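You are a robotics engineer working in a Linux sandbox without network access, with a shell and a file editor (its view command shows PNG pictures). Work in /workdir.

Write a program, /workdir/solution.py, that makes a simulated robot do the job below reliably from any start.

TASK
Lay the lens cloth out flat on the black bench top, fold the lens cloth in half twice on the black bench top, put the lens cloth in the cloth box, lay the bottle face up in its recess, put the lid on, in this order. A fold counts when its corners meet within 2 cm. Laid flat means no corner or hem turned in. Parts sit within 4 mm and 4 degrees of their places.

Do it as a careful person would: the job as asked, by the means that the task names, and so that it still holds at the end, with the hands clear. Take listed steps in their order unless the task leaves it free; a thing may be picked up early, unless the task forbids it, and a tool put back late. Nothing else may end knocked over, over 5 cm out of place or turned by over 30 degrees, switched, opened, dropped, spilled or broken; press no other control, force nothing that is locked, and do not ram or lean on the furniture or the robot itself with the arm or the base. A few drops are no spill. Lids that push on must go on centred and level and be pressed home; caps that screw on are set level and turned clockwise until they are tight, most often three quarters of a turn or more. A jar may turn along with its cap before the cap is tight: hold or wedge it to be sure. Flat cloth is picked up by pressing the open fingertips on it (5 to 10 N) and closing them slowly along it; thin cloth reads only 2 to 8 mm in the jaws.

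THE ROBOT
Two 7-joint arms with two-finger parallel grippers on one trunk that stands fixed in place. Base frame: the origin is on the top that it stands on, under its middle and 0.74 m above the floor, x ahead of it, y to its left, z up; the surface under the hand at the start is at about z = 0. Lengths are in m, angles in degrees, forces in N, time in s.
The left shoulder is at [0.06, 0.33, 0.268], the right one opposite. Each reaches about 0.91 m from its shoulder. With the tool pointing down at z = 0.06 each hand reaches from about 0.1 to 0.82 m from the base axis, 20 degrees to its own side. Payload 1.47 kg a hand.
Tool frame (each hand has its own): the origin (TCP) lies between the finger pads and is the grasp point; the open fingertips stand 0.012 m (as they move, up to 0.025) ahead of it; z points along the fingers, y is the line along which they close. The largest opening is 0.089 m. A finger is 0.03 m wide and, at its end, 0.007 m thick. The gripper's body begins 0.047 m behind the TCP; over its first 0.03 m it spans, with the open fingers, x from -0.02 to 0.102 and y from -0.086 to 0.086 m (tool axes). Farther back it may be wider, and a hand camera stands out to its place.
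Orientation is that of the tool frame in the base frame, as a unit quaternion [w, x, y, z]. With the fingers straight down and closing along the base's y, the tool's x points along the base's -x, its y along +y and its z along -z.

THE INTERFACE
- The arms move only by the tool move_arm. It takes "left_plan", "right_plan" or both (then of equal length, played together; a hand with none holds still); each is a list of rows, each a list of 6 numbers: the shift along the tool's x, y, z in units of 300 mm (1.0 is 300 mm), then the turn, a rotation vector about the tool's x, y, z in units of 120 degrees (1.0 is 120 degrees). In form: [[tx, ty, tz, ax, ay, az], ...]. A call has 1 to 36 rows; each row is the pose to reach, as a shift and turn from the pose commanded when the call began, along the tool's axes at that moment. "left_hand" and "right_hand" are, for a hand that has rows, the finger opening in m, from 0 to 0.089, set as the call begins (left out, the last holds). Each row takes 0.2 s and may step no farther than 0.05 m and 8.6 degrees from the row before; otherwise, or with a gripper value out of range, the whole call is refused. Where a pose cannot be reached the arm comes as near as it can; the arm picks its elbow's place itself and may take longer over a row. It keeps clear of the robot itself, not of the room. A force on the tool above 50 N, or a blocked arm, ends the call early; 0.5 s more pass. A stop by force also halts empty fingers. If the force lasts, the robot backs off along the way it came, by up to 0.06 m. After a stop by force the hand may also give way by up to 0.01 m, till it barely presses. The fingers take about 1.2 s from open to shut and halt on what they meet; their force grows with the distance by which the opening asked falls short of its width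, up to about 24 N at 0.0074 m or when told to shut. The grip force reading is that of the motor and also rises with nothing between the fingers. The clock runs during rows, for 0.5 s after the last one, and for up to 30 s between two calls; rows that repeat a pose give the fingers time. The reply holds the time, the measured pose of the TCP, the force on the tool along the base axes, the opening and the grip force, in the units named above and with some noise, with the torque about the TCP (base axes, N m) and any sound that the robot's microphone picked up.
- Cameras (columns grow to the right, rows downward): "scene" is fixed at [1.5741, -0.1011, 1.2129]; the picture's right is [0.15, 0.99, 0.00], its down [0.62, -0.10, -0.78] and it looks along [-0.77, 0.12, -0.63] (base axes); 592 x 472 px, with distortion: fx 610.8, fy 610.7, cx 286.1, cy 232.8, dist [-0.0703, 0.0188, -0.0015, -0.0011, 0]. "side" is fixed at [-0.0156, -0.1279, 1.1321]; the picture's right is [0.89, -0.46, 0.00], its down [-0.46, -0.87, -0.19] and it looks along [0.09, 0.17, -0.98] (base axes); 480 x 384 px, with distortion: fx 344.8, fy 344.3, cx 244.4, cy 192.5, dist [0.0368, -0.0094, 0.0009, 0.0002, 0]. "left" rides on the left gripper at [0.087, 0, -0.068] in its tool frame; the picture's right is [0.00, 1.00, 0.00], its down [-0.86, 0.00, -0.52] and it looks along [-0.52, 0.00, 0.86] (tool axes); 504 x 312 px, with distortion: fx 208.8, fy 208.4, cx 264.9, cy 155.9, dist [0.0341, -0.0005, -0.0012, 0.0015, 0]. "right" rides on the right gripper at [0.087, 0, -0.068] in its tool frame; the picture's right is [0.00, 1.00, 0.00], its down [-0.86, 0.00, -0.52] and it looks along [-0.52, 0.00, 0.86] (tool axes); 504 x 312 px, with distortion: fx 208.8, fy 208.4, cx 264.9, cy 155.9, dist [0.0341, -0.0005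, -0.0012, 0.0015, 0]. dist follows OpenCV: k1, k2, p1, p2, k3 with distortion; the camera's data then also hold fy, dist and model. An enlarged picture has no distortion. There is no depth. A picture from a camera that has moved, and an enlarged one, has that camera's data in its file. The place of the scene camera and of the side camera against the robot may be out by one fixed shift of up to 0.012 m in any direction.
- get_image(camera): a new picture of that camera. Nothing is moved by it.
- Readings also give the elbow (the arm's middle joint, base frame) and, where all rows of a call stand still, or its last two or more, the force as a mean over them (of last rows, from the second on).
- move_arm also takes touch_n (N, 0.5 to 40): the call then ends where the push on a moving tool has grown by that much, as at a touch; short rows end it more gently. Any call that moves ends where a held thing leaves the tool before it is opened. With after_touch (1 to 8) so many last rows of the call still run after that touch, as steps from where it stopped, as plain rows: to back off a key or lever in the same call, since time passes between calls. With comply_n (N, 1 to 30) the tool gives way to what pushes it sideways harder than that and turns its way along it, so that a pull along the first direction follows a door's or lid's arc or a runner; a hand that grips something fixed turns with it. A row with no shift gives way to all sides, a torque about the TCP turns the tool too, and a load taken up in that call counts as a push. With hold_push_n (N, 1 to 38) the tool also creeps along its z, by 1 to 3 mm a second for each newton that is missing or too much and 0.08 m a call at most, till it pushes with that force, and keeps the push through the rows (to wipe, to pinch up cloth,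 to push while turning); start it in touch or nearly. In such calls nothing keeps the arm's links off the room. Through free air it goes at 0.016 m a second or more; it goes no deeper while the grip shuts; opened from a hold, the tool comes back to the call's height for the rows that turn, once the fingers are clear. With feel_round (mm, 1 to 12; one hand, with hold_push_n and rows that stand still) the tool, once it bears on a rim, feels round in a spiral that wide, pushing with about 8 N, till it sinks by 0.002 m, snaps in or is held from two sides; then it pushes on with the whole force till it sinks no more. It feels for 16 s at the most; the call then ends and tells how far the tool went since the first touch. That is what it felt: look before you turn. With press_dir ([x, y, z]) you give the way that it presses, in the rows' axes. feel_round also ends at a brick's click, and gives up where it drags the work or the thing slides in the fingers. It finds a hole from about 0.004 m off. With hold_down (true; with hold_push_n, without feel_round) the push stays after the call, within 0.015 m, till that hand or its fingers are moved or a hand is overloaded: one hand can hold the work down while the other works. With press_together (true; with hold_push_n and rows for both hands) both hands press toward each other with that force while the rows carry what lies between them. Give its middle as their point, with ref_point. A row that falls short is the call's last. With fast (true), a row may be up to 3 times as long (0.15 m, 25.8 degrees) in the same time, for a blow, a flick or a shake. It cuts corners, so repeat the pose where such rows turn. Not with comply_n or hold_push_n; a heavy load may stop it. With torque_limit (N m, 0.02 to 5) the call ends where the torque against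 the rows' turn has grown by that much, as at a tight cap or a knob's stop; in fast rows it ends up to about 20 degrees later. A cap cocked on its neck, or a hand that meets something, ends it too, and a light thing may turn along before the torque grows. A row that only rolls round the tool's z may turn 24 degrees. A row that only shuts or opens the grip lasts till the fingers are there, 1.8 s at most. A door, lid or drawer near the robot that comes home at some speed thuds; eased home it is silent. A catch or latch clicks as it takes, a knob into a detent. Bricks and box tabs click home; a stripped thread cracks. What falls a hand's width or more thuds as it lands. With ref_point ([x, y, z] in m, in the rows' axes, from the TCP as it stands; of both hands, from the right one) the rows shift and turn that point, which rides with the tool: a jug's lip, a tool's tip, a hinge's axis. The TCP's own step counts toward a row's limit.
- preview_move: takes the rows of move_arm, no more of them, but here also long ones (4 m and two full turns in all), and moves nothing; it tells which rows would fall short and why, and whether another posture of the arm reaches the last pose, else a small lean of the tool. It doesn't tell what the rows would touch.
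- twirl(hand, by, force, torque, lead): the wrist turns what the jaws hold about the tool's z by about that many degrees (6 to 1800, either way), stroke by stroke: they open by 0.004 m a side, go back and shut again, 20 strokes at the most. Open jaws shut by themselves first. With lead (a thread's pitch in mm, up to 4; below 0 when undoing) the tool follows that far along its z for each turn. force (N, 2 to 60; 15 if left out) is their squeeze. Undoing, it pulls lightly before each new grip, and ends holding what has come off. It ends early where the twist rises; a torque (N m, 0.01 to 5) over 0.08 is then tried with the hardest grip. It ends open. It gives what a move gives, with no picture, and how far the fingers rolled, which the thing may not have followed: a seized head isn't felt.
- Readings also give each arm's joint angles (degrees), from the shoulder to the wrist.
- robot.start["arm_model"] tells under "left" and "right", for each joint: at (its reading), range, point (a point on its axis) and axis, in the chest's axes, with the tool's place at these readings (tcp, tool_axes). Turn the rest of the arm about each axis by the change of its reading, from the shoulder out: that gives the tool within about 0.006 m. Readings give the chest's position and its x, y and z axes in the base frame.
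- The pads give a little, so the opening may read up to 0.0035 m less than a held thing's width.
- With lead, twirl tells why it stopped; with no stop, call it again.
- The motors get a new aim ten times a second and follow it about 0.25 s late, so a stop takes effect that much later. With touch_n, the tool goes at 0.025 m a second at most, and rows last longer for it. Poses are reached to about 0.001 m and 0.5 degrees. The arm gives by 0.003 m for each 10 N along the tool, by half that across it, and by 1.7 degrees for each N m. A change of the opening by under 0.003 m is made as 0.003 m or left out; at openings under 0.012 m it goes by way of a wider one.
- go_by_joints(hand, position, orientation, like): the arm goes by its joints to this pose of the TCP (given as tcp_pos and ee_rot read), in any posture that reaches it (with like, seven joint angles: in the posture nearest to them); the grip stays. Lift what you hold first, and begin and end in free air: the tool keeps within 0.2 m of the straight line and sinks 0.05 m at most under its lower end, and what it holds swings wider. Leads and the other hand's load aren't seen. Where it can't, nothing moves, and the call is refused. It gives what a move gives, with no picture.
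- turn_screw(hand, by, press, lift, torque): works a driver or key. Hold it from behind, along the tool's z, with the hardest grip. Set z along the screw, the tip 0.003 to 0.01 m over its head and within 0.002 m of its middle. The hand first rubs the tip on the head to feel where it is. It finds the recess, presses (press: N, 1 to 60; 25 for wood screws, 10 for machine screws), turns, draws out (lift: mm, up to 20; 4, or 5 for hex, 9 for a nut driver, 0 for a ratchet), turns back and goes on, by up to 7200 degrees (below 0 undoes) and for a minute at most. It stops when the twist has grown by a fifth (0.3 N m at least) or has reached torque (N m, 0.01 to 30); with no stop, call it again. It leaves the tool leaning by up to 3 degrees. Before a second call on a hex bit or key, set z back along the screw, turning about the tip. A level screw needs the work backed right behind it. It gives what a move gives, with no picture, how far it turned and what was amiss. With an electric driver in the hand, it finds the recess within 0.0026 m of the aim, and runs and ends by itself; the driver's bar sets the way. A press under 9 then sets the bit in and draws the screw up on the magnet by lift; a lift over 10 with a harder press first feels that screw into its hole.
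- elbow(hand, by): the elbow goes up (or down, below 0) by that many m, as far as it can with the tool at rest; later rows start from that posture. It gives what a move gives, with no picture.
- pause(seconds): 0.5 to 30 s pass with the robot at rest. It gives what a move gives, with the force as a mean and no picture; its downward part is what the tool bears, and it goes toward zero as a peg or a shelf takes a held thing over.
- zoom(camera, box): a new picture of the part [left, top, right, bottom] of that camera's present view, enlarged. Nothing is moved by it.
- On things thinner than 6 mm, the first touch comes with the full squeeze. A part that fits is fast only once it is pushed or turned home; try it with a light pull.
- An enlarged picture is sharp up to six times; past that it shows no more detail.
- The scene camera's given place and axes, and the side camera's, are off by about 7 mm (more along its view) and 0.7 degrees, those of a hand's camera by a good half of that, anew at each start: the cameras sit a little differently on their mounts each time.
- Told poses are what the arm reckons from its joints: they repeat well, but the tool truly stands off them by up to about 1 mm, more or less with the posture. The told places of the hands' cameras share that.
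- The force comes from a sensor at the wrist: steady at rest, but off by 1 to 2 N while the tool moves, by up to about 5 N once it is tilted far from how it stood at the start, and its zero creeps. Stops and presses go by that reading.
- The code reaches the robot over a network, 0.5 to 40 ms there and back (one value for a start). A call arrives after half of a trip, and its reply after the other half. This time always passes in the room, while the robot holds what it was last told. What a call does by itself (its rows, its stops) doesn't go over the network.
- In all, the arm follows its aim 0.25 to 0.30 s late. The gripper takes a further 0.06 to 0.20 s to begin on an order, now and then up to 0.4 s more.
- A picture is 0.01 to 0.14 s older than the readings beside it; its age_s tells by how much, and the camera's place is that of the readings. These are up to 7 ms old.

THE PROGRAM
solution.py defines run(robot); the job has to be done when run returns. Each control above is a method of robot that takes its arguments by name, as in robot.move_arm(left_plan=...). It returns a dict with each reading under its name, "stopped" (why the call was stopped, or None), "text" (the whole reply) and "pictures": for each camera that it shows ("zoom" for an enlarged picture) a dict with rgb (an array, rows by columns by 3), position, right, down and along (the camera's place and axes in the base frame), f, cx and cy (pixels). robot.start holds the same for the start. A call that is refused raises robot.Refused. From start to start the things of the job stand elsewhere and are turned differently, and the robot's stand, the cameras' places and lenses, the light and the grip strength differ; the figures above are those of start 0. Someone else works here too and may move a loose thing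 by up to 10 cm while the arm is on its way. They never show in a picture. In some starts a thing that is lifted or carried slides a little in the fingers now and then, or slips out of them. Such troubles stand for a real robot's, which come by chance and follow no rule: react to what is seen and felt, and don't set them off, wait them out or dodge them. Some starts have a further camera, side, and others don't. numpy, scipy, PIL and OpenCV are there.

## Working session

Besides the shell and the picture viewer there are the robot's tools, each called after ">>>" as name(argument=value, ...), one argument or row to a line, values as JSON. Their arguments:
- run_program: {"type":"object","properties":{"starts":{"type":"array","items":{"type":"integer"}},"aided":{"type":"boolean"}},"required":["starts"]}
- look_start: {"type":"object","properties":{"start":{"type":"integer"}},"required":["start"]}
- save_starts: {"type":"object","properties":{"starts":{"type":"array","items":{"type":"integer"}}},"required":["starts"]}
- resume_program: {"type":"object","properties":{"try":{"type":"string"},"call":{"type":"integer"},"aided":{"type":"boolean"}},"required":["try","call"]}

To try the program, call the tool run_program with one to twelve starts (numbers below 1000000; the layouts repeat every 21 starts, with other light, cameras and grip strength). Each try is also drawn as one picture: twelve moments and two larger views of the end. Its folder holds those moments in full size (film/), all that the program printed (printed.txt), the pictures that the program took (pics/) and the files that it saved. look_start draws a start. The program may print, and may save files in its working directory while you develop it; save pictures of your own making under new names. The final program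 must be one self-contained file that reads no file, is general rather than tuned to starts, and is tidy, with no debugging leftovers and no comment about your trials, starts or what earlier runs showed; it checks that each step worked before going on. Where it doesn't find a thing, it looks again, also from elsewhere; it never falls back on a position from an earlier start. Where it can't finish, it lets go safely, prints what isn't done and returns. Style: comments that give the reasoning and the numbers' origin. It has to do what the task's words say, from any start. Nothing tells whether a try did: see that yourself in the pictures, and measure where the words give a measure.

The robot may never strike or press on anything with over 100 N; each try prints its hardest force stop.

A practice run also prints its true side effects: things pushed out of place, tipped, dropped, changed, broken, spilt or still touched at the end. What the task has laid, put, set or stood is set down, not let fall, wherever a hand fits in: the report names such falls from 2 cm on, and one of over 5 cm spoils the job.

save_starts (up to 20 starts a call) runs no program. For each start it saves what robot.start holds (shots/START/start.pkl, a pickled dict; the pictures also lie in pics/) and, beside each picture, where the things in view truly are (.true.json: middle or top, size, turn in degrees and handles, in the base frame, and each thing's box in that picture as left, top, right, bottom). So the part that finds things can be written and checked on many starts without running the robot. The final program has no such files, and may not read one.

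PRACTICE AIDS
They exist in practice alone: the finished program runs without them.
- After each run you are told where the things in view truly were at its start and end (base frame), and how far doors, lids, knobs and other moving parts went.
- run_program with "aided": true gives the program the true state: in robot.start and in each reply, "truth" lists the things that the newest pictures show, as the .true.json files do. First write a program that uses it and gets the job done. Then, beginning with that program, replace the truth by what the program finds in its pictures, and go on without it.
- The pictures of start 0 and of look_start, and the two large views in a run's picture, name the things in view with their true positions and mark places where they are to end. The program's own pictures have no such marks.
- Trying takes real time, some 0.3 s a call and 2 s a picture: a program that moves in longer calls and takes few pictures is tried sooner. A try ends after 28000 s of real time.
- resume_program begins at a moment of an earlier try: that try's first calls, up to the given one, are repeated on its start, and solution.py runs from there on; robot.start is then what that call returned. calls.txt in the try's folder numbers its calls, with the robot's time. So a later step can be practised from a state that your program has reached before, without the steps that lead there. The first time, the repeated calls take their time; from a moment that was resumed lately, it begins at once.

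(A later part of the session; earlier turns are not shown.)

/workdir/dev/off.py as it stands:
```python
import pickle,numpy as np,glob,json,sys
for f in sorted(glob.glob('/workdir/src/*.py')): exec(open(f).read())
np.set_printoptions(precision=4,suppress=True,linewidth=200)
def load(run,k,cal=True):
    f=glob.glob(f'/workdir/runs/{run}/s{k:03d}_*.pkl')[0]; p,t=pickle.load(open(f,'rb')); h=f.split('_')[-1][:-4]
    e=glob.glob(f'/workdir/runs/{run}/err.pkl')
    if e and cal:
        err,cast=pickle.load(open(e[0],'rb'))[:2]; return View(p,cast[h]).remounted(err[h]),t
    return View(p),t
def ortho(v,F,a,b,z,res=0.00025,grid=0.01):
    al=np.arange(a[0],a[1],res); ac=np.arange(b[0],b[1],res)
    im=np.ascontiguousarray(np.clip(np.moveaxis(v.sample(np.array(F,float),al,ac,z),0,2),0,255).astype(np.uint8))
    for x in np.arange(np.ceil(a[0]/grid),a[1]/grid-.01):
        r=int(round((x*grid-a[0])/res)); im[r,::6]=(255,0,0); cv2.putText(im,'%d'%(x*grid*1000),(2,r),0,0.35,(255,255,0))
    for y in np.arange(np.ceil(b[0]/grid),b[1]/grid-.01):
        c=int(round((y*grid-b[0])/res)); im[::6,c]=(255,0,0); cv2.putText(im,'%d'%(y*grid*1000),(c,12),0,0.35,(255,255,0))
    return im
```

```bash
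cd /workdir && cat src/70_fold.py; cat mk.sh; cat dev/full.py; ls dev
```

```text
# ------------------------------------------------------------------ folding
HALF = CLOTH / 2
BOX_FLOOR = 0.004
OVERHANG = 0.032     # so much of the folded cloth juts over the bench's edge to be taken by its faces
ASKEW = 55           # the fingers come at a corner by so many degrees from the side: only so can they lie level
BITE = OVERHANG - 0.004
INSET = {"left": 0.016, "right": 0.025}  # how far from the cloth's side the fingertips reach in


def clamp_pose(hand, point, slope, yaw=0.0, opening=0.0):
    """The pose of a hand that holds a front corner of the cloth, which rises into the jaws by slope
    degrees. The point is that corner of the lower fingertip which lies deepest under the cloth."""
    side = SIDE[hand]
    upright = rotation(pose((0, 0), 0, side * (ASKEW - 90), 90 * towards(side * ASKEW)))
    rot = Rot.from_euler("yz", [-slope, yaw], degrees=True) * upright
    length = TIPS_DOWN - 0.055 + np.sqrt(0.055 ** 2 - (opening / 2 - 0.0085) ** 2)  # the fingers swing on links
    return pose_of(point - rot.apply([-0.015, -side * opening / 2, length]), rot)


class Folder(Job):
    """A pinch from above gets the top layer only. So once the cloth is folded, it is slid over the
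    bench's edge, and all layers are clamped there by their faces."""

    def at_edge(self, hand, y, stops, opening, **options):
        """Moves the lower fingertip through these stops (beyond the bench's edge, above its top)."""
        way = [clamp_pose(hand, np.array([BENCH_FRONT + out, y, z]), 10, 0, opening) for out, z in stops]
        if dist(self.arms.at(hand)[:3], way[0][:3]) > 0.12:
            self.arms.hop(hand, self.arms.arm[hand].eased(raised(way[0], 0.11)))
        self.arms.move({hand: way}, grip=opening, exact=True, **options)

    def shelf(self, y):
        """Sets the left hand's lower finger before the edge, so that the loose corners slide on to it and do not droop."""
        self.at_edge("left", y, [(0.02, 0.03)], 0.04, rest=3)
        self.at_edge("left", y, [(0.015, -0.005), (0.003, -0.005)], 0.04, step=0.02)

    def scoop(self, hand, y):
        """Brings the lower finger up under the drooping edge of the cloth."""
        self.at_edge(hand, y, [(0.045, 0.02)], 0.07, rest=2)
        self.at_edge(hand, y, [(0.045, -0.04), (0.005, -0.04)], 0.07, step=0.025)
        self.at_edge(hand, y, [(0.005, -0.028), (0.012, -0.012), (0.012, 0.002), (0.004, 0.002)], 0.07, step=0.01)

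    def clamp(self, hand, y, layers):
        """Closes the upper finger down on the lower one, in steps, so that the lower one stays put.
        If it misses a layer, the cloth is scooped up again."""
        for attempt in range(3):
            if attempt:
                self.at_edge(hand, y, [(0.004, 0.002)], 0.04)
                self.at_edge(hand, y, [(0.045, 0.002)], 0.04, step=0.015)
                self.scoop(hand, y)
            for opening in (0.055, 0.04, 0.03, 0.016, 0.0):
                if opening < self.arms.opening(hand) + 0.002:
                    self.at_edge(hand, y, [(0.004, 0.002)], opening, rest=1 if opening else 3)
            print("clamp", hand, self.arms.opening(hand))
            # each layer adds some 0.9 mm, give or take half of that; far more is a bunch
            if self.arms.rehearsing or 0.0004 + 0.0007 * layers < self.arms.opening(hand) < 0.008:
                return
        raise Trouble("not all layers are in the fingers")

    def unclamp(self, hands, outward):
        arms = self.arms
        arms.grip(hands, 0.016)
        arms.move({h: [shifted(raised(arms.at(h), arms.at(h)[2] + up), out * outward) for out, up in ((0.035, 0.02), (0.035, 0.08))]
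                   for h in hands}, step=0.015)

    def first_fold(self, frame):
        """Pinches both ends of the middle line and lifts it, so that the halves hang side by side with
        their hems level, and lays them down together."""
        arms = self.arms
        line = wrap(frame[2], 90)
        middle = frame[:2] + 0.003 * towards(line + 90)  # the half that comes to lie on top gains twice as much
        spots = {h: (middle + (HALF - 0.02) * SIDE[h] * towards(line), line) for h in HANDS}
        self.park()
        for h in ("right", "left"):
            arms.hop(h, raised(arms.grasp_pose(h, *spots[h]), 0.12))
        if not self.pinch(spots, 0.04):
            raise Slip("the cloth could not be pinched")
        half = dist(arms.at("left")[:2], arms.at("right")[:2]) / 2

        def pair(along, z):
            return {h: pose((BENCH_FRONT - 0.012 - HALF + half * SIDE[h], self.lane - along), z) for h in HANDS}

        arms.rise(HANDS, HALF + 0.04, step=0.02)
        arms.move(pair(-HALF / 2 - 0.05, HALF + 0.03), step=0.02, rest=3)
        course = [(-HALF / 2 - 0.015, HALF - 0.01), (HALF / 2 - 0.075, 0.05), (HALF / 2 - 0.015, 0.034)]
        arms.move({h: [pair(along, z)[h] for along, z in course] for h in HANDS}, step=0.025)
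        arms.grip(HANDS, 0.014)  # opened wider, the inner fingers would push the top layer along
        arms.move({h: [pair(HALF / 2 - 0.005, z)[h] for z in (0.06, 0.14)] for h in HANDS}, step=0.02)

    def second_fold(self, frame):
        """Clamps the front end, trails the cloth on to the bench so that its other end lies at the front,
        and lays the held end on that."""
        arms = self.arms
        hems, _, _, crease = corners_of(np.r_[frame[:2], wrap(frame[2], 180)], CLOTH, HALF)
        lane = hems[1] - HALF / 2
        self.park()
        self.shelf(hems[1] - INSET["left"])
        # pressed next to the crease, both layers move as one
        self.press("right", pose(crease + [-0.045, 0.042], 0), 0.06, 4)
        arms.move({"right": shifted(arms.at("right"), [BENCH_FRONT + OVERHANG - hems[0], 0])}, step=0.005, exact=True, hold_push_n=4)
        arms.rise(["right"], 0.12)
        self.clamp("left", hems[1] - INSET["left"], 2)
        self.scoop("right", hems[1] - HALF + INSET["right"])
        self.clamp("right", hems[1] - HALF + INSET["right"], 2)

        def go(*stops, y=lane, yaw=0.0, **options):
            arms.move({h: [clamp_pose(h, np.r_[(x, y) + (HALF / 2 - INSET[h]) * towards(yaw + 90 * SIDE[h]), z], slope, yaw)
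                           for x, z, slope in stops] for h in HANDS}, exact=True, **options)

        edge, hang = BENCH_FRONT, CLOTH - BITE
        go((edge - 0.005, 0.04, 35), (edge - 0.03, 0.1, 60), (edge - 0.05, 0.18, 80), (edge - 0.03, hang + 0.03, 90), step=0.025)
        go((edge + 0.02, hang + 0.02, 90), step=0.015, rest=2)
        go((edge + 0.02, hang - 0.02, 90), (edge - 0.10, 0.19, 90), (edge - 0.16, 0.17, 84), step=0.025)
        for back, slope in ((0.196, 80), (0.216, 77), (0.236, 74), (0.256, 70)):  # until the far end is on the bench
            go((edge - back, 0.16, slope), step=0.02, rest=1)
            points = Outline(self.eyes.snap("right", np.array([edge - 0.07, lane, 0]), 0.12)).points
            if points[:, 0].max() < edge - 0.002:
                break
        end = points[(np.abs(points[:, 1] - lane) < 0.055) & (points[:, 0] > points[:, 0].max() - 0.03)]
        slope, x = np.polyfit(end[:, 1] - lane, end[:, 0], 1)
        sides = points[np.abs(points[:, 0] - x + 0.04) < 0.01, 1]
        y, yaw = (sides.min() + sides.max()) / 2, -np.degrees(np.arctan(slope))
        print("end", np.array([x, y, yaw, np.ptp(sides)]))
        # In the box the upper layers will fall back along the diagonal; they get half of that as a head start.
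        go((x - 0.13, 0.125, 80), (x - 0.055, 0.05, 50), (x - BITE - 0.002, 0.02, 40), y=y + 0.007, yaw=yaw, step=0.02)
        self.unclamp(HANDS, towards(yaw))

    def stow(self, frame):
        """Clamps the four loose corners, so that the folded cloth hangs by its diagonal, and trails it into the box."""
        arms = self.arms
        box = self.porter.locate(BOX, "left").frame
        self.park()
        y = max(corners_of(frame, HALF, HALF), key=sum)[1]
        self.shelf(y - INSET["left"])
        # Folded twice it is stiff enough to be pushed by its back, which keeps the layers together.
        q = pose((frame[0] - HALF / 2 - 0.035, frame[1]), 0.04, 0)
        arms.hop("right", raised(q, 0.12))
        arms.move({"right": raised(q, 0.03)}, grip=0.08, rest=2)
        arms.move({"right": raised(q, 0.005)}, exact=True, touch_n=3)
        q = raised(arms.at("right"), arms.at("right")[2] + 0.001)
        arms.move({"right": [q, np.r_[BENCH_FRONT + OVERHANG - HALF - 0.005, q[1:]]]}, step=0.008, exact=True)
        self.clamp("left", y - INSET["left"], 4)
        back = shifted(arms.at("right"), [-0.01, 0])
        arms.move({"right": [back, raised(back, 0.12)]})
        arms.park("right")
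        corner, diagonal = np.array([BENCH_FRONT + OVERHANG, y]), HALF * np.sqrt(2)
        hang = diagonal - 0.03
        # the clamp is a little off the diagonal, so the trail is too
        middle, way = box[:2] + (COMPARTMENT + 0.007) * towards(box[2]) - 0.009 * towards(box[2] + 90), box[2] + 50

        def over(along, z, tilt=0.0):
            return tip_pose(middle + along * towards(way), z + BOX_FLOOR, way - 90, tilt * towards(way))

        arms.move({"left": [tip_pose(corner - back * towards(45), z, ASKEW - 90, tilt * towards(ASKEW))
                            for back, z, tilt in ((0.04, 0.04, 55), (0.09, 0.12, 20), (0.14, hang + 0.02, 0), (0.14, hang + 0.08, 0))]}, step=0.02)
        arms.move({"left": over(-0.06, hang + 0.08)}, step=0.02, rest=2)
        with arms.working_on(BOX):
            arms.move({"left": over(-0.115, hang + 0.015)}, step=0.015, rest=1)
            arms.move({"left": [over(-0.10, hang - 0.01), over(0.03, 0.06, 15), over(diagonal / 2 - 0.037, 0.025, 20)]}, step=0.015)
            arms.grip(["left"], 0.016)
            arms.move({"left": [over(diagonal / 2 - 0.027, z, 20) for z in (0.06, 0.12)]}, step=0.015)

    def check_fold(self, outline, length, width):
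        """The frame of a well folded cloth of that size. Layers that miss each other make the outline
        too large, and corners that are turned in leave a gap."""
        fit = outline.fit(length, width)
        print("fold", fit.frame, round(fit.stray, 4), (fit.gaps * 1000).round(), (fit.excess * 1000).round())
        if max(fit.stray, *fit.gaps, *fit.excess) > 0.0135 or fit.excess.min() < -0.026:
            raise Trouble("the fold is not neat")
        return fit.frame

    def see_fold(self, length):
        """The frame of the cloth, folded to that length, once all of it lies on the bench."""
        place = np.array([BENCH_FRONT - 0.015 - length / 2, self.lane])
        outline = self.see_cloth(place, 0.42)
        if outline.points[:, 0].max() > BENCH_FRONT + 0.002:
            self.draw(outline, np.array([min(place[0] - length / 2 - outline.points[:, 0].min(), -0.01), 0]))
            outline = self.see_cloth(place, 0.42)
        frame = self.check_fold(outline, length, HALF)
        if abs(wrap(frame[2], 90 if length == HALF else 180)) > 10:
            raise Trouble("the fold does not face the bench's edge")
        return frame

    def from_fold(self, length, step):
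        """Checks the fold and does the next step. A mishap at the edge mostly leaves the fold as it was."""
        for _ in range(3):
            frame = self.see_fold(length)
            try:
                return step(frame)
            except Trouble as trouble:
                print(f"taking up the folded cloth: {trouble}")
                self.recover()
        raise Trouble("the folded cloth could not be taken up")

    def see_stowed(self):
        box = self.porter.locate(BOX, "left").frame
        middle = box[:2] + COMPARTMENT * towards(box[2])
        frame = self.check_fold(Outline(self.eyes.look("left", middle, 0.36, 0.16, box[2]), BOX_FLOOR + 0.006), HALF, HALF)
        print("stowed", frame[:2] - middle)
        if dist(frame[:2], middle) > 0.03:
            raise Trouble("the cloth is not in its compartment")

    def pack_cloth(self):
        for _ in range(5):
            frame = self.flatten()
            try:
                self.first_fold(frame)
                self.from_fold(CLOTH, self.second_fold)
                self.from_fold(HALF, self.stow)
                return self.see_stowed()
            except Trouble as trouble:
                print(f"folding the cloth: {trouble}")
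                self.recover()
        raise Trouble("the cloth would not fold")

    def pack_bottle(self):
        self.porter.install(BOTTLE, self.place)
        del self.things[BOTTLE]

    def close_box(self):
        self.porter.install(LID, self.place - [0, 0.02])
#!/bin/bash
cat src/*.py > solution.py
[ -n "$1" ] && cat dev/devlog.py $1 >> solution.py
if [ -n "$2" ]; then python3 - >> solution.py <<P
import pickle,numpy as np
e,c,t=pickle.load(open('runs/$2/err.pkl','rb'))
f=lambda d:{k:np.array(v).tolist() for k,v in d.items()}
print('STATE=',(f(e),f(c),[np.array(x).tolist() for x in t]))
P
fi
python3 -c "import ast;ast.parse(open('solution.py').read())"
CAP=1400
def instrument(J):
    r=J.arms.robot
    watch(J,['unfurl','spread','tend','knead','tease','draw','take_stock','first_fold','second_fold','stow','pack_bottle','close_box'])
    f0=J.check_fold
    def chk(*a):
        if 'lens cloth' in r.truth:
            c=TC(r); D=np.linalg.norm(c[:,None]-c[None],axis=2)
            m=np.sort(D,axis=1)[:,1].max() if a[1]>0.2 else D.max()
            print('TRUE miss %.3f'%m); log(c)
        return f0(*a)
    J.check_fold=chk
def main(r):
    J=Folder(r); J.survey(); instrument(J)
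    J.make_room(); save(J)
    J.pack_cloth(); J.pack_bottle(); J.close_box(); J.recover()
    print('DONE',r.n,r.t)
base0.py
base1.py
base2.py
c1.py
c2.py
c3.py
c4.py
c5.py
c6.py
common.py
crop.py
devlog.py
ed.py
exp.py
exp2.py
exp3.py
exp4.py
exp5.py
exp6.py
f1.py
f2.py
f3.py
f4.py
fake.py
full.py
g1.py
k2.py
kin.py
lg.sh
lib6.py
lib7.py
lib8.py
lib9.py
mont.py
near.py
off.py
old_fold.py
r1.py
r2.py
r3.py
t1.py
t10.py
t11.py
t12.py
t13.py
t14.py
t15.py
t16.py
t17.py
t18.py
t19.py
t2.py
t20.py
t21.py
t22.py
t23.py
t24.py
t25.py
t26.py
t27.py
t28.py
t29.py
t3.py
t30.py
t31.py
t32.py
t33.py
t34.py
t35.py
t36.py
t37.py
t38.py
t39.py
t4.py
t40.py
t41.py
t42.py
t43.py
t44.py
t45.py
t46.py
t47.py
t48.py
t49.py
t5.py
t50.py
t51.py
t52.py
t53.py
t54.py
t55.py
t56.py
t6.py
t7.py
t8.py
t9.py
tc.sh
vis0.py
```

```bash
cd /workdir && cat dev/devlog.py; cat dev/near.py dev/crop.py dev/t53.py dev/t54.py; ls runs | tail -30
```

```text
# ---- development only
import time, pickle, builtins
np.set_printoptions(precision=3, suppress=True, linewidth=200)
_log=open('log.txt','w',buffering=1)
def log(*a): builtins.print(*a,file=_log)
CAP=1e9
class Spy:
    def __init__(s,robot):
        s._r=robot; s.start=dict(robot.start); s.Refused=robot.Refused; s.t0=time.time(); s.n=0; s.truth={}; s.k=0; s.t=0
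        if 'arm_model' not in s.start:
            s.start['arm_model']=ARM_MODEL
        s._truth(s.start)
    def _truth(s,r):
        for t in r.get('truth') or []:
            if 'centre' in t: s.truth[t['name']]=t
    def __getattr__(s,name):
        def call(**kw):
            if s.t>CAP: raise SystemError('cap')
            r=getattr(s._r,name)(**kw); s.n+=1; s._truth(r); s.t=r.get('time',s.t)
            hs=[h for h in HANDS if h+'_plan' in kw or kw.get('hand')==h]
            log('[#%d %.0fs real %.0f] %s'%(s.n,s.t,time.time()-s.t0,name),{k:(len(v) if k.endswith('plan') else v) for k,v in kw.items() if k not in('position','orientation','like','hand')})
            if name!='preview_move':
              for h in hs:
                w,x,y,z=r[h+'_ee_rot']
                log('    ',h,pose_of(r[h+'_tcp_pos'],Rot.from_quat([x,y,z,w])),'F',r[h+'_force'],'w',r[h+'_gripper_width'],r[h+'_grip_force'],'j',[int(x) for x in r[h+'_joint angles']])
            extra=[l for l in r['text'].split('\n') if not l.startswith(('time:','left_','right_','chest','left joints allow','right joints allow','stops so far','hardest press'))]
            if extra and hs: log('   !!',extra)
            if name=='zoom': s.keep(kw['camera'],r['pictures']['zoom'])
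            return r
        return call
    def cloth(s):
        t=s.truth.get('lens cloth')
        if t: log('   cloth',t['own_corners'],t['lies_open'],'top',t['top_z'])
        return t
    def keep(s,name,pic,marks=(),z=0.):
        t=s.cloth(); im=pic['rgb'].copy()
        if t:
            for i,u in enumerate(project(pic,t['own_corners'])):
                if np.abs(u).max()<3000:
                    cv2.putText(im,str(i),(int(u[0])+3,int(u[1])),0,0.6,(255,0,0),2); cv2.circle(im,(int(u[0]),int(u[1])),2,(255,0,0),-1)
        for m in marks:
            u=project(pic,[m[0],m[1],z]); cv2.circle(im,(int(u[0]),int(u[1])),5,(0,0,255),2)
        s.k=s.n
        cv2.imwrite('s%03d_%s.png'%(s.k,name),im[:,:,::-1])
        pickle.dump((pic,dict(s.truth)),open('s%03d_%s.pkl'%(s.k,name),'wb'))
ARM_MODEL= {'left': {'at': [69.17, -42.2, -40.83, 129.87, -26.18, 85.11, -141.07], 'range': [[-175.0, 175.0], [-116.0, 118.0], [-175.0, 175.0], [-3.0, 181.0], [-175.0, 175.0], [-95.0, 178.0], [-175.0, 175.0]], 'point': [[0.06, 0.33, 0.0], [0.06, 0.33, 0.0], [-0.01, 0.514, 0.2171], [0.0326, 0.4987, 0.2438], [0.3241, 0.3071, 0.284], [0.3241, 0.3071, 0.284], [0.3833, 0.2593, 0.1871]], 'axis': [[0.0, 0.0, -1.0], [0.9347, 0.3555, 0.0], [0.2388, -0.6278, -0.7408], [0.535, 0.7217, -0.4392], [-0.7751, 0.6262, 0.0848], [0.6285, 0.7778, 0.0004], [-0.0006, -0.0001, 1.0]], 'slides': [False, False, False, False, False, False, False], 'tcp': [0.3833, 0.2593, 0.0373], 'tool_axes': [[-1.0, 0.0002, -0.0006], [0.0002, 1.0, 0.0001], [0.0006, 0.0001, -1.0]]}, 'right': {'at': [50.14, -17.7, -12.27, 114.66, -3.75, 82.61, -141.08], 'range': [[-175.0, 175.0], [-116.0, 118.0], [-175.0, 175.0], [-3.0, 181.0], [-175.0, 175.0], [-95.0, 178.0], [-175.0, 175.0]], 'point': [[0.06, -0.33, 0.0], [0.06, -0.33, 0.0], [0.0029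, -0.3984, 0.2792], [0.0428, -0.368, 0.2948], [0.318, -0.1524, 0.3278], [0.318, -0.1524, 0.3278], [0.3772, -0.1046, 0.2308]], 'axis': [[0.0, 0.0, 1.0], [-0.7676, 0.641, 0.0], [-0.1948, -0.2333, 0.9527], [-0.6202, 0.7817, 0.0646], [0.7718, 0.6229, -0.1276], [-0.6281, 0.7781, -0.0003], [0.001, 0.0004, -1.0]], 'slides': [False, False, False, False, False, False, False], 'tcp': [0.3774, -0.1045, 0.081], 'tool_axes': [[-1.0, 0.0002, -0.001], [0.0002, 1.0, 0.0004], [0.001, 0.0004, -1.0]]}}

def project(pic,X):
    d=(np.asarray(X,float)-pic['position'])@np.array([pic['right'],pic['down'],pic['along']]).T
    z=np.maximum(d[...,2],1e-6)
    return np.stack([pic['cx']+pic['f']*d[...,0]/z,pic['cy']+pic['f']*d[...,1]/z],-1)
def run(robot):
    try: main(Spy(robot))
    except Exception as e:
        import traceback; log(traceback.format_exc()); builtins.print('EXC',repr(e)[:100])
def print(*a):
    log('PRINT',*a)
    if not str(a[0]).startswith(('corner','share','trail','diagonal','clamp','end','high','fold ','stowed','seated')) and a[0]!='fold': builtins.print(*a,end=' | ')
def save(J): pickle.dump((J.eyes.error,J.eyes.cast,(J.things[BOX],J.things[LID],J.things[BOTTLE],J.place)),open('err.pkl','wb'))
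def resume(r):
    J=Folder(r); e,c,t=STATE
    J.eyes.error={k:np.array(v) for k,v in e.items()}; J.eyes.cast={k:np.array(v) for k,v in c.items()}
    J.things[BOX],J.things[LID],J.things[BOTTLE],J.place=[np.array(x) for x in t]; save(J)
    return J
def watch(J,names):
    r=J.arms.robot
    for n in names:
        def w(n=n,f=getattr(J,n)):
            def g(*a,**k):
                if not J.arms.rehearsing: log('BEGIN',n,r.n); builtins.print('%s#%d'%(n,r.n),end=' ')
                return f(*a,**k)
            return g
        setattr(J,n,w())
    f0=J.see_cloth
    def see(*a,**k):
        o=f0(*a,**k); t=r.truth.get('lens cloth')
        if t: log('STATE',r.n,t['lies_open'])
        return o
    J.see_cloth=see
def TC(r): return np.array(r.truth['lens cloth']['own_corners'])
def side(r,p,rad=0.14,tag=None):
    pic=r.start['pictures']['scene'] if 'scene' in r.start['pictures'] else r.get_image(camera='scene')['pictures']['scene']
    u=project(pic,p); d=pic['f']*rad/dist(pic['position'],p)
    r.zoom(camera='scene',box=[int(u[0]-d),int(u[1]-d),int(u[0]+d),int(u[1]+d)])
def stack(r,tag):
    c=TC(r); print(tag,'#%d'%r.n,(c*1000).round().astype(int).tolist(),'top',r.truth['lens cloth']['top_z'])
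exec(open('/workdir/dev/off.py').read())
# close-ups: run:call -> raw zoom pictures with the true corners
ims=[]
for a in sys.argv[1:]:
    run,k=a.split(':'); im=cv2.imread(glob.glob(f'runs/{run}/s{int(k):03d}_*.png')[0]); v,t=load(run,int(k))
    c=np.array(t['lens cloth']['own_corners']); im=cv2.resize(im,(380,380))
    cv2.putText(im,a[4:]+' z'+str((c[:,2]*1e3).round().astype(int).tolist()),(2,14),0,0.45,(0,0,255)); ims.append(im)
while len(ims)%4: ims.append(ims[0]*0)
cv2.imwrite('/tmp/a.png',np.vstack([np.hstack(ims[i:i+4]) for i in range(0,len(ims),4)]))
exec(open('/workdir/dev/off.py').read())
ims=[]
for a in sys.argv[1:]:
    run,k=a.split(':'); v,t=load(run,int(k)); o=Outline(v); c=np.array(t['lens cloth']['own_corners'])
    al=np.arange(0.56,0.14,-0.001)+0; ac=np.arange(0.21,-0.21,-0.001)
    im=np.ascontiguousarray(np.clip(np.moveaxis(v.sample(np.array([0,o.middle[1],0.]),al,ac,0.002),0,2),0,255).astype(np.uint8))
    g=im.astype(float); m=np.median(g[is_yellow(*np.moveaxis(g,2,0))],axis=0); y=is_yellow(*np.moveaxis(g,2,0)); im[y]=np.clip(m+(g[y]-m)*3,0,255)
    for x in c: cv2.circle(im,(int((0.21-x[1]+o.middle[1])*1000),int((0.56-x[0])*1000)),2,(255,0,0),-1); cv2.putText(im,'%d'%(x[2]*1000),(int((0.21-x[1]+o.middle[1])*1000)+5,int((0.56-x[0])*1000)),0,0.4,(255,255,255))
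    cv2.putText(im,a[4:],(2,12),0,0.45,(255,0,0)); ims.append(cv2.resize(im,(380,380)))
while len(ims)%4: ims.append(ims[0]*0)
cv2.imwrite('/tmp/a.png',np.vstack([np.hstack(ims[i:i+4]) for i in range(0,len(ims),4)])[:,:,::-1])
# history of spreads: state after each spread(+draw)
import re,glob,sys,ast,numpy as np
for d in sorted(sum([glob.glob('runs/%s_start*'%r) for r in sys.argv[1:]],[])):
    L=open(d+'/log.txt').read().split('\n')
    last=None;out=[];share=None;pend=None;mend=''
    def desc():
        c=last; mid=c.mean(0)
        s='%.2f'%share[0]
        if share[0]>0.85:
            names=[('F' if p[0]>mid[0] else 'N')+('L' if p[1]>mid[1] else 'R') for p in c]
            # per corner: deficiency of both its sides
            sides=[np.linalg.norm(c[i,:2]-c[(i+1)%4,:2]) for i in range(4)]
            s+=' dA%.0f dB%.0f '%(np.linalg.norm(c[1,:2]-c[3,:2]),np.linalg.norm(c[0,:2]-c[2,:2]))
            s+=' '.join('%s%s%d/%d'%(names[i],'a' if i%2 else 'b',round((630-sides[i]-sides[i-1])/1.41),c[i,2]) for i in range(4) if 630-sides[i]-sides[i-1]>16 or c[i,2]>9)
        return s
    for l in L:
        m=re.match(r'   cloth (\[\[.*\]\])',l)
        if m: last=np.array(ast.literal_eval(m.group(1)))*1000
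        m=re.match(r'PRINT share ([\d.]+)',l)
        if m: share=(float(m.group(1)),); cur=desc()
        if l.startswith('BEGIN knead'): mend+='k'
        if l.startswith('BEGIN tease'): mend+='t'
        if l.startswith(('BEGIN unfurl','PRINT way','BEGIN first_fold')):
            if share: out.append('(%s %s)'%(mend,cur))
            mend=''
            out.append('U' if 'unfurl' in l else 'FOLD' if 'fold' in l else 'S'+l[10:].replace(' ',','))
        if l.startswith('PRINT laying'): out.append('!'+l[29:50])
    out.append('(%s %s)'%(mend,cur))
    print(d[5:],' '.join(out[1:]))
exec(open('/workdir/dev/off.py').read())
# all post-unfurl states, with what followed
items=[]
for run in sorted(sum([glob.glob('runs/%s_start*'%a) for a in sys.argv[2:]],[])):
    L=open(run+'/log.txt').read().split('\n'); last=''; k=None; tr=[]
    for l in L:
        if l.startswith('PRINT trail'): tr.append(l.split()[2][0]+l.split()[3][2:])
        if l.startswith('PRINT diagonal'): last='d'; dg=l.split()[2]
        if l.startswith('STATE') and last=='d': k=int(l.split()[1]); last='s'
        if last=='s' and l.startswith(('PRINT way','BEGIN unfurl')):
            items.append((run[5:],k,l[10:] if 'way' in l else 'U',' '.join(tr)+' d'+dg)); last=''; tr=[]
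items=[i for i in items if (i[2]=='U')==(sys.argv[1]=='U')]
pickle.dump(items,open('/tmp/items.pkl','wb'))
ims=[]
for run,k,w,tr in items[:20]:
    v,t=load(run,k); o=Outline(v); c=np.array(t['lens cloth']['own_corners'])
    al=np.arange(0.58,0.10,-0.0015); ac=np.arange(0.24,-0.24,-0.0015)
    im=np.ascontiguousarray(np.clip(np.moveaxis(v.sample(np.array([0,o.middle[1],0.]),al,ac,0.002),0,2),0,255).astype(np.uint8))
    g=im.astype(float); y=is_yellow(*np.moveaxis(g,2,0)); m=np.median(g[y],axis=0); im[y]=np.clip(m+(g[y]-m)*3,0,255)
    for j,x in enumerate(c):
        p=(int((0.24-x[1]+o.middle[1])/0.0015),int((0.58-x[0])/0.0015)); cv2.circle(im,p,2,(255,0,0),-1); cv2.putText(im,'%d:%d'%(j,x[2]*1000),(p[0]+5,p[1]),0,0.4,(255,255,255))
    cv2.putText(im,run[9:]+' #%d '%k+w,(2,12),0,0.45,(255,0,0)); cv2.putText(im,tr,(2,310),0,0.45,(0,255,255)); ims.append(cv2.resize(im,(320,320)))
while len(ims)%5: ims.append(ims[0]*0)
cv2.imwrite('/tmp/a.png',np.vstack([np.hstack(ims[i:i+5]) for i in range(0,len(ims),5)])[:,:,::-1]); print(len(items))
065_start84
065_start85
065_start86
065_start87
065_start88
065_start89
066_start100
066_start101
066_start90
066_start91
066_start92
066_start93
066_start94
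066_start95
066_start96
066_start97
066_start98
066_start99
067_start102
067_start103
067_start104
067_start105
067_start106
067_start107
067_start108
067_start109
067_start110
067_start111
067_start112
067_start113
```

```bash
cd /workdir && python3 dev/t53.py 067 2>&1 | cut -c1-900 | head -40; cat runs/067_start105/printed.txt | tail -70 | cut -c1-200
```

```text
067_start102 U ( 0.51) S1,0 (t 0.99 dA424 dB450 FRb17/1) FOLD ( 0.99 dA424 dB450 FRb17/1)
067_start103 U ( 0.47) S1,-1 !there is too little c ( 0.25) U ( 0.45) U ( 0.69) S1,-1 (tkkt 1.01 dA440 dB443 ) FOLD ( 1.01 dA440 dB443 )
067_start104 U ( 0.40) S-1,0 ( 0.42) U ( 0.41) S1,0 ( 0.98 dA362 dB437 NLb42/14 NRa74/1 FRb43/1) S1,1 !the right hand has no ( 0.98 dA356 dB440 NLb42/9 NRa78/1 FRb45/1) S1,0 ( 0.99 dA361 dB443 NLb34/8 NRa69/1 FRb45/1) S-1,-1 ( 0.89 dA394 dB403 NRb50/1 FRa48/1 FLb48/1 NLa50/4) S1,0 ( 0.91 dA392 dB400 NRb52/1 FRa51/1 FLb53/1 NLa54/3) U ( 0.72) S1,1 (kk 1.00 dA419 dB440 NLb13/1 FLa27/10 FRb19/9) S1,0 (tt 1.01 dA425 dB439 NLb12/1 FLa19/10 FRb15/5)
067_start105 U ( 0.37) U ( 0.40) S1,-1 (t 0.94 dA421 dB443 FRb28/1 FLa12/1 NRa14/5) S1,0 ( 1.00 dA438 dB444 ) FOLD ( 0.25) U !the left hand has no  ( 0.22) U !no tip of the cloth i ( 0.22) U !no tip of the cloth i ( 0.22) U !no tip of the cloth i ( 0.22) U !no tip of the cloth i ( 0.22) U !no tip of the cloth i ( 0.22) U !no tip of the cloth i ( 0.22) U !no tip of the cloth i ( 0.22) U !no tip of the cloth i ( 0.22) U !no tip of the cloth i ( 0.22) U !no tip of the cloth i ( 0.22) U !no tip of the cloth i ( 0.22) U !no tip of the cloth i ( 0.22) U !no tip of the cloth i ( 0.22) U !no tip of the cloth i ( 0.22) U !no tip of the cloth i ( 0.22) U !no tip of the cloth i ( 0.22) U !no tip of the cloth i ( 0.22) U !no tip of the cloth i ( 0.22) U !no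 tip of the cloth i ( 0.22) U !no tip of the cloth i ( 0.22) U !no tip of the cloth i ( 0.22) U !no tip of the cloth i ( 0.22) U !no tip of the c
067_start106 U ( 0.39) U ( 0.45) S1,-1 ( 0.58) S1,1 (t 0.98 dA432 dB443 FLb17/1) S1,0 ( 1.01 dA440 dB443 ) FOLD ( 1.01 dA440 dB443 )
067_start107 U ( 0.54) S1,-1 (t 1.00 dA435 dB441 NRa5/12) FOLD ( 1.00 dA435 dB441 NRa5/12)
067_start108 U ( 0.48) S-1,0 ( 0.43) U ( 0.77) S-1,-1 ( 1.00 dA431 dB441 NLa13/1) FOLD ( 1.00 dA431 dB441 NLa13/1)
067_start109 U ( 0.44) S1,-1 ( 0.81) S-1,0 ( 0.90 dA415 dB401 FRb69/4 FLa50/1 NRa22/5) S1,-1 (t 1.01 dA436 dB444 ) FOLD ( 1.01 dA436 dB444 )
067_start110 U ( 0.52) S1,0 (kk 1.00 dA431 dB442 FLb12/5 FRa14/14) S1,-1 (kk 1.01 dA436 dB440 FLa11/10) S1,0 (ktk 1.01 dA438 dB441 FLa9/10) S1,1 (kkt 1.02 dA440 dB438 FRa8/11) S1,0 (kkt 1.02 dA439 dB439 FRa9/11) S1,-1 (k 1.02 dA437 dB439 FLa9/10)
067_start111 U ( 0.57) S1,-1 (k 0.99 dA388 dB442 FLb33/1 FRa12/1 NRb26/1 NLa46/1) S1,1 (t 1.01 dA436 dB447 ) FOLD ( 0.51) U ( 0.41) S1,0 ( 0.81) S-1,-1 ( 0.84) S1,0 (kttkk 1.01 dA409 dB448 FRb22/1 FLa27/16) S1,1 (ttkttk 1.01 dA417 dB444 NRb12/5 FRa14/15 FLb18/3 NLa17/2)
067_start112 U ( 0.35) S1,1 ( 1.01 dA441 dB439 NRb6/13) S-1,-1 ( 0.99 dA401 dB417 NLb43/1 NRa48/1 FRb30/11 FLa25/1) S1,0 ( 0.95 dA401 dB422 NLb23/1 NRa44/1 FRb46/7 FLa25/1) S1,1 !the left hand has no  ( 0.95 dA403 dB423 NLb25/1 NRa42/2 FRb42/6 FLa25/1) S-1,-1 !the right hand has no ( 0.94 dA402 dB423 NLb23/1 NRa43/3 FRb44/5 FLa25/1) S1,0 ( 0.94 dA396 dB421 NLb25/1 NRa47/1 FRb50/5 FLa29/1) S1,1 !the left hand has no  ( 0.94 dA399 dB417 NLb30/1 NRa43/2 FRb46/5 FLa33/1) U !stopped in row 8 (rig ( 0.65) U ( 0.47) S1,1 ( 0.90 dA388 dB408 FLb45/7 FRa47/12 NRb54/1 NLa53/10) S1,0 ( 0.90 dA393 dB393 FLb57/4 FRa50/4 NRb53/1 NLa59/7) S1,1 ( 1.01 dA441 dB443 )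 FOLD ( 1.01 dA441 dB443 )
067_start113 U ( 0.46) S1,-1 (k 1.00 dA434 dB445 ) FOLD ( 1.00 dA434 dB445 )
unfurl#49 unfurl#121 way 1 -1 | spread#251 draw#290 tend#301 tease#309 tend#319 way 1 0 | spread#328 draw#369 tend#378 first_fold#386 TRUE miss 0.010 | second_fold#407 TRUE miss 0.024 | stow#444 TRUE 
```

```bash
cd /workdir && grep -n "PRINT\|BEGIN\|STATE" runs/067_start105/log.txt | sed -n 1,200p | cut -c1-200 | tail -120 | head -75
```

```text
1248:PRINT share 0.22 stray 0.077 [273.   5.   6. 289.] [ 103. -175.  113. -130.]
1249:BEGIN unfurl 533
1250:PRINT laying the cloth flat: no tip of the cloth is in reach
1261:STATE 538 0.22
1262:PRINT share 0.22 stray 0.062 [266.   4.  41. 331.] [  98. -125.  197. -250.]
1263:BEGIN unfurl 538
1264:PRINT laying the cloth flat: no tip of the cloth is in reach
1275:STATE 543 0.22
1276:PRINT share 0.22 stray 0.076 [264. 177.  44. 148.] [-226.   97.   70.   -0.]
1277:BEGIN unfurl 543
1278:PRINT laying the cloth flat: no tip of the cloth is in reach
1289:STATE 548 0.22
1290:PRINT share 0.22 stray 0.111 [265.  37. 147. 281.] [ 134.   48.   -8. -105.]
1291:BEGIN unfurl 548
1292:PRINT laying the cloth flat: no tip of the cloth is in reach
1303:STATE 553 0.22
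1304:PRINT share 0.22 stray 0.078 [273.   5.   5. 288.] [ 104. -175.  113. -130.]
1305:BEGIN unfurl 553
1306:PRINT laying the cloth flat: no tip of the cloth is in reach
1317:STATE 558 0.22
1318:PRINT share 0.22 stray 0.047 [ 15.  47. 157. 188.] [-115.   58. -284.   59.]
1319:BEGIN unfurl 558
1320:PRINT laying the cloth flat: no tip of the cloth is in reach
1331:STATE 563 0.22
1332:PRINT share 0.22 stray 0.065 [ 95.   4.  39. 403.] [ -75. -128.  262.   -5.]
1333:BEGIN unfurl 563
1334:PRINT laying the cloth flat: no tip of the cloth is in reach
1345:STATE 568 0.22
1346:PRINT share 0.22 stray 0.109 [268.  41. 142. 281.] [ 141.   45.  -15. -106.]
1347:BEGIN unfurl 568
1348:PRINT laying the cloth flat: no tip of the cloth is in reach
1359:STATE 573 0.22
1360:PRINT share 0.22 stray 0.072 [102.  40.  12. 305.] [ -32. -159.  144.  -65.]
1361:BEGIN unfurl 573
1362:PRINT laying the cloth flat: no tip of the cloth is in reach
1373:STATE 578 0.22
1374:PRINT share 0.22 stray 0.073 [222.   2.  37. 287.] [  40. -164.  165. -147.]
1375:BEGIN unfurl 578
1376:PRINT laying the cloth flat: no tip of the cloth is in reach
1387:STATE 583 0.22
1388:PRINT share 0.22 stray 0.076 [264. 176.  44. 148.] [-226.   96.   70.    0.]
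1389:BEGIN unfurl 583
1390:PRINT laying the cloth flat: no tip of the cloth is in reach
1401:STATE 588 0.22
1402:PRINT share 0.22 stray 0.030 [12.  3. 39. 11.] [-168. -133. -162. -165.]
1403:BEGIN unfurl 588
1404:PRINT laying the cloth flat: no tip of the cloth is in reach
1415:STATE 593 0.22
1416:PRINT share 0.22 stray 0.108 [272.  16. 153. 281.] [ 119.   44.    7. -110.]
1417:BEGIN unfurl 593
1418:PRINT laying the cloth flat: no tip of the cloth is in reach
1429:STATE 598 0.22
1430:PRINT share 0.22 stray 0.111 [266.  39. 145. 281.] [ 137.   47.  -11. -106.]
1431:BEGIN unfurl 598
1432:PRINT laying the cloth flat: no tip of the cloth is in reach
1443:STATE 603 0.22
1444:PRINT share 0.22 stray 0.110 [268.  41. 144. 281.] [ 141.   47.  -13. -108.]
1445:BEGIN unfurl 603
1446:PRINT laying the cloth flat: no tip of the cloth is in reach
1457:STATE 608 0.22
1458:PRINT share 0.22 stray 0.049 [ 15.  46. 159. 197.] [-116.   58. -276.   69.]
1459:BEGIN unfurl 608
1460:PRINT laying the cloth flat: no tip of the cloth is in reach
1471:STATE 613 0.22
1472:PRINT share 0.22 stray 0.109 [268.  16. 153. 281.] [ 115.   44.    7. -107.]
1473:BEGIN unfurl 613
1474:PRINT laying the cloth flat: no tip of the cloth is in reach
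1485:STATE 618 0.22
1486:PRINT share 0.22 stray 0.119 [214.  48. 262. 262.] [ 99. 147. -50. -70.]
1487:BEGIN unfurl 618
1488:PRINT laying the cloth flat: no tip of the cloth is in reach
1499:STATE 623 0.22
1500:PRINT share 0.22 stray 0.048 [ 15.  47. 158. 189.] [-114.   58. -284.   59.]
1501:BEGIN unfurl 623
1502:PRINT laying the cloth flat: no tip of the cloth is in reach
```

```bash
cd /workdir && python3 dev/crop.py 067_start104:$(grep -A3 -n "way -1 -1" runs/067_start104/log.txt >/dev/null; echo 505) 067_start112:215 067_start112:612 067_start109:263 && echo ok
```

```text
ok
```

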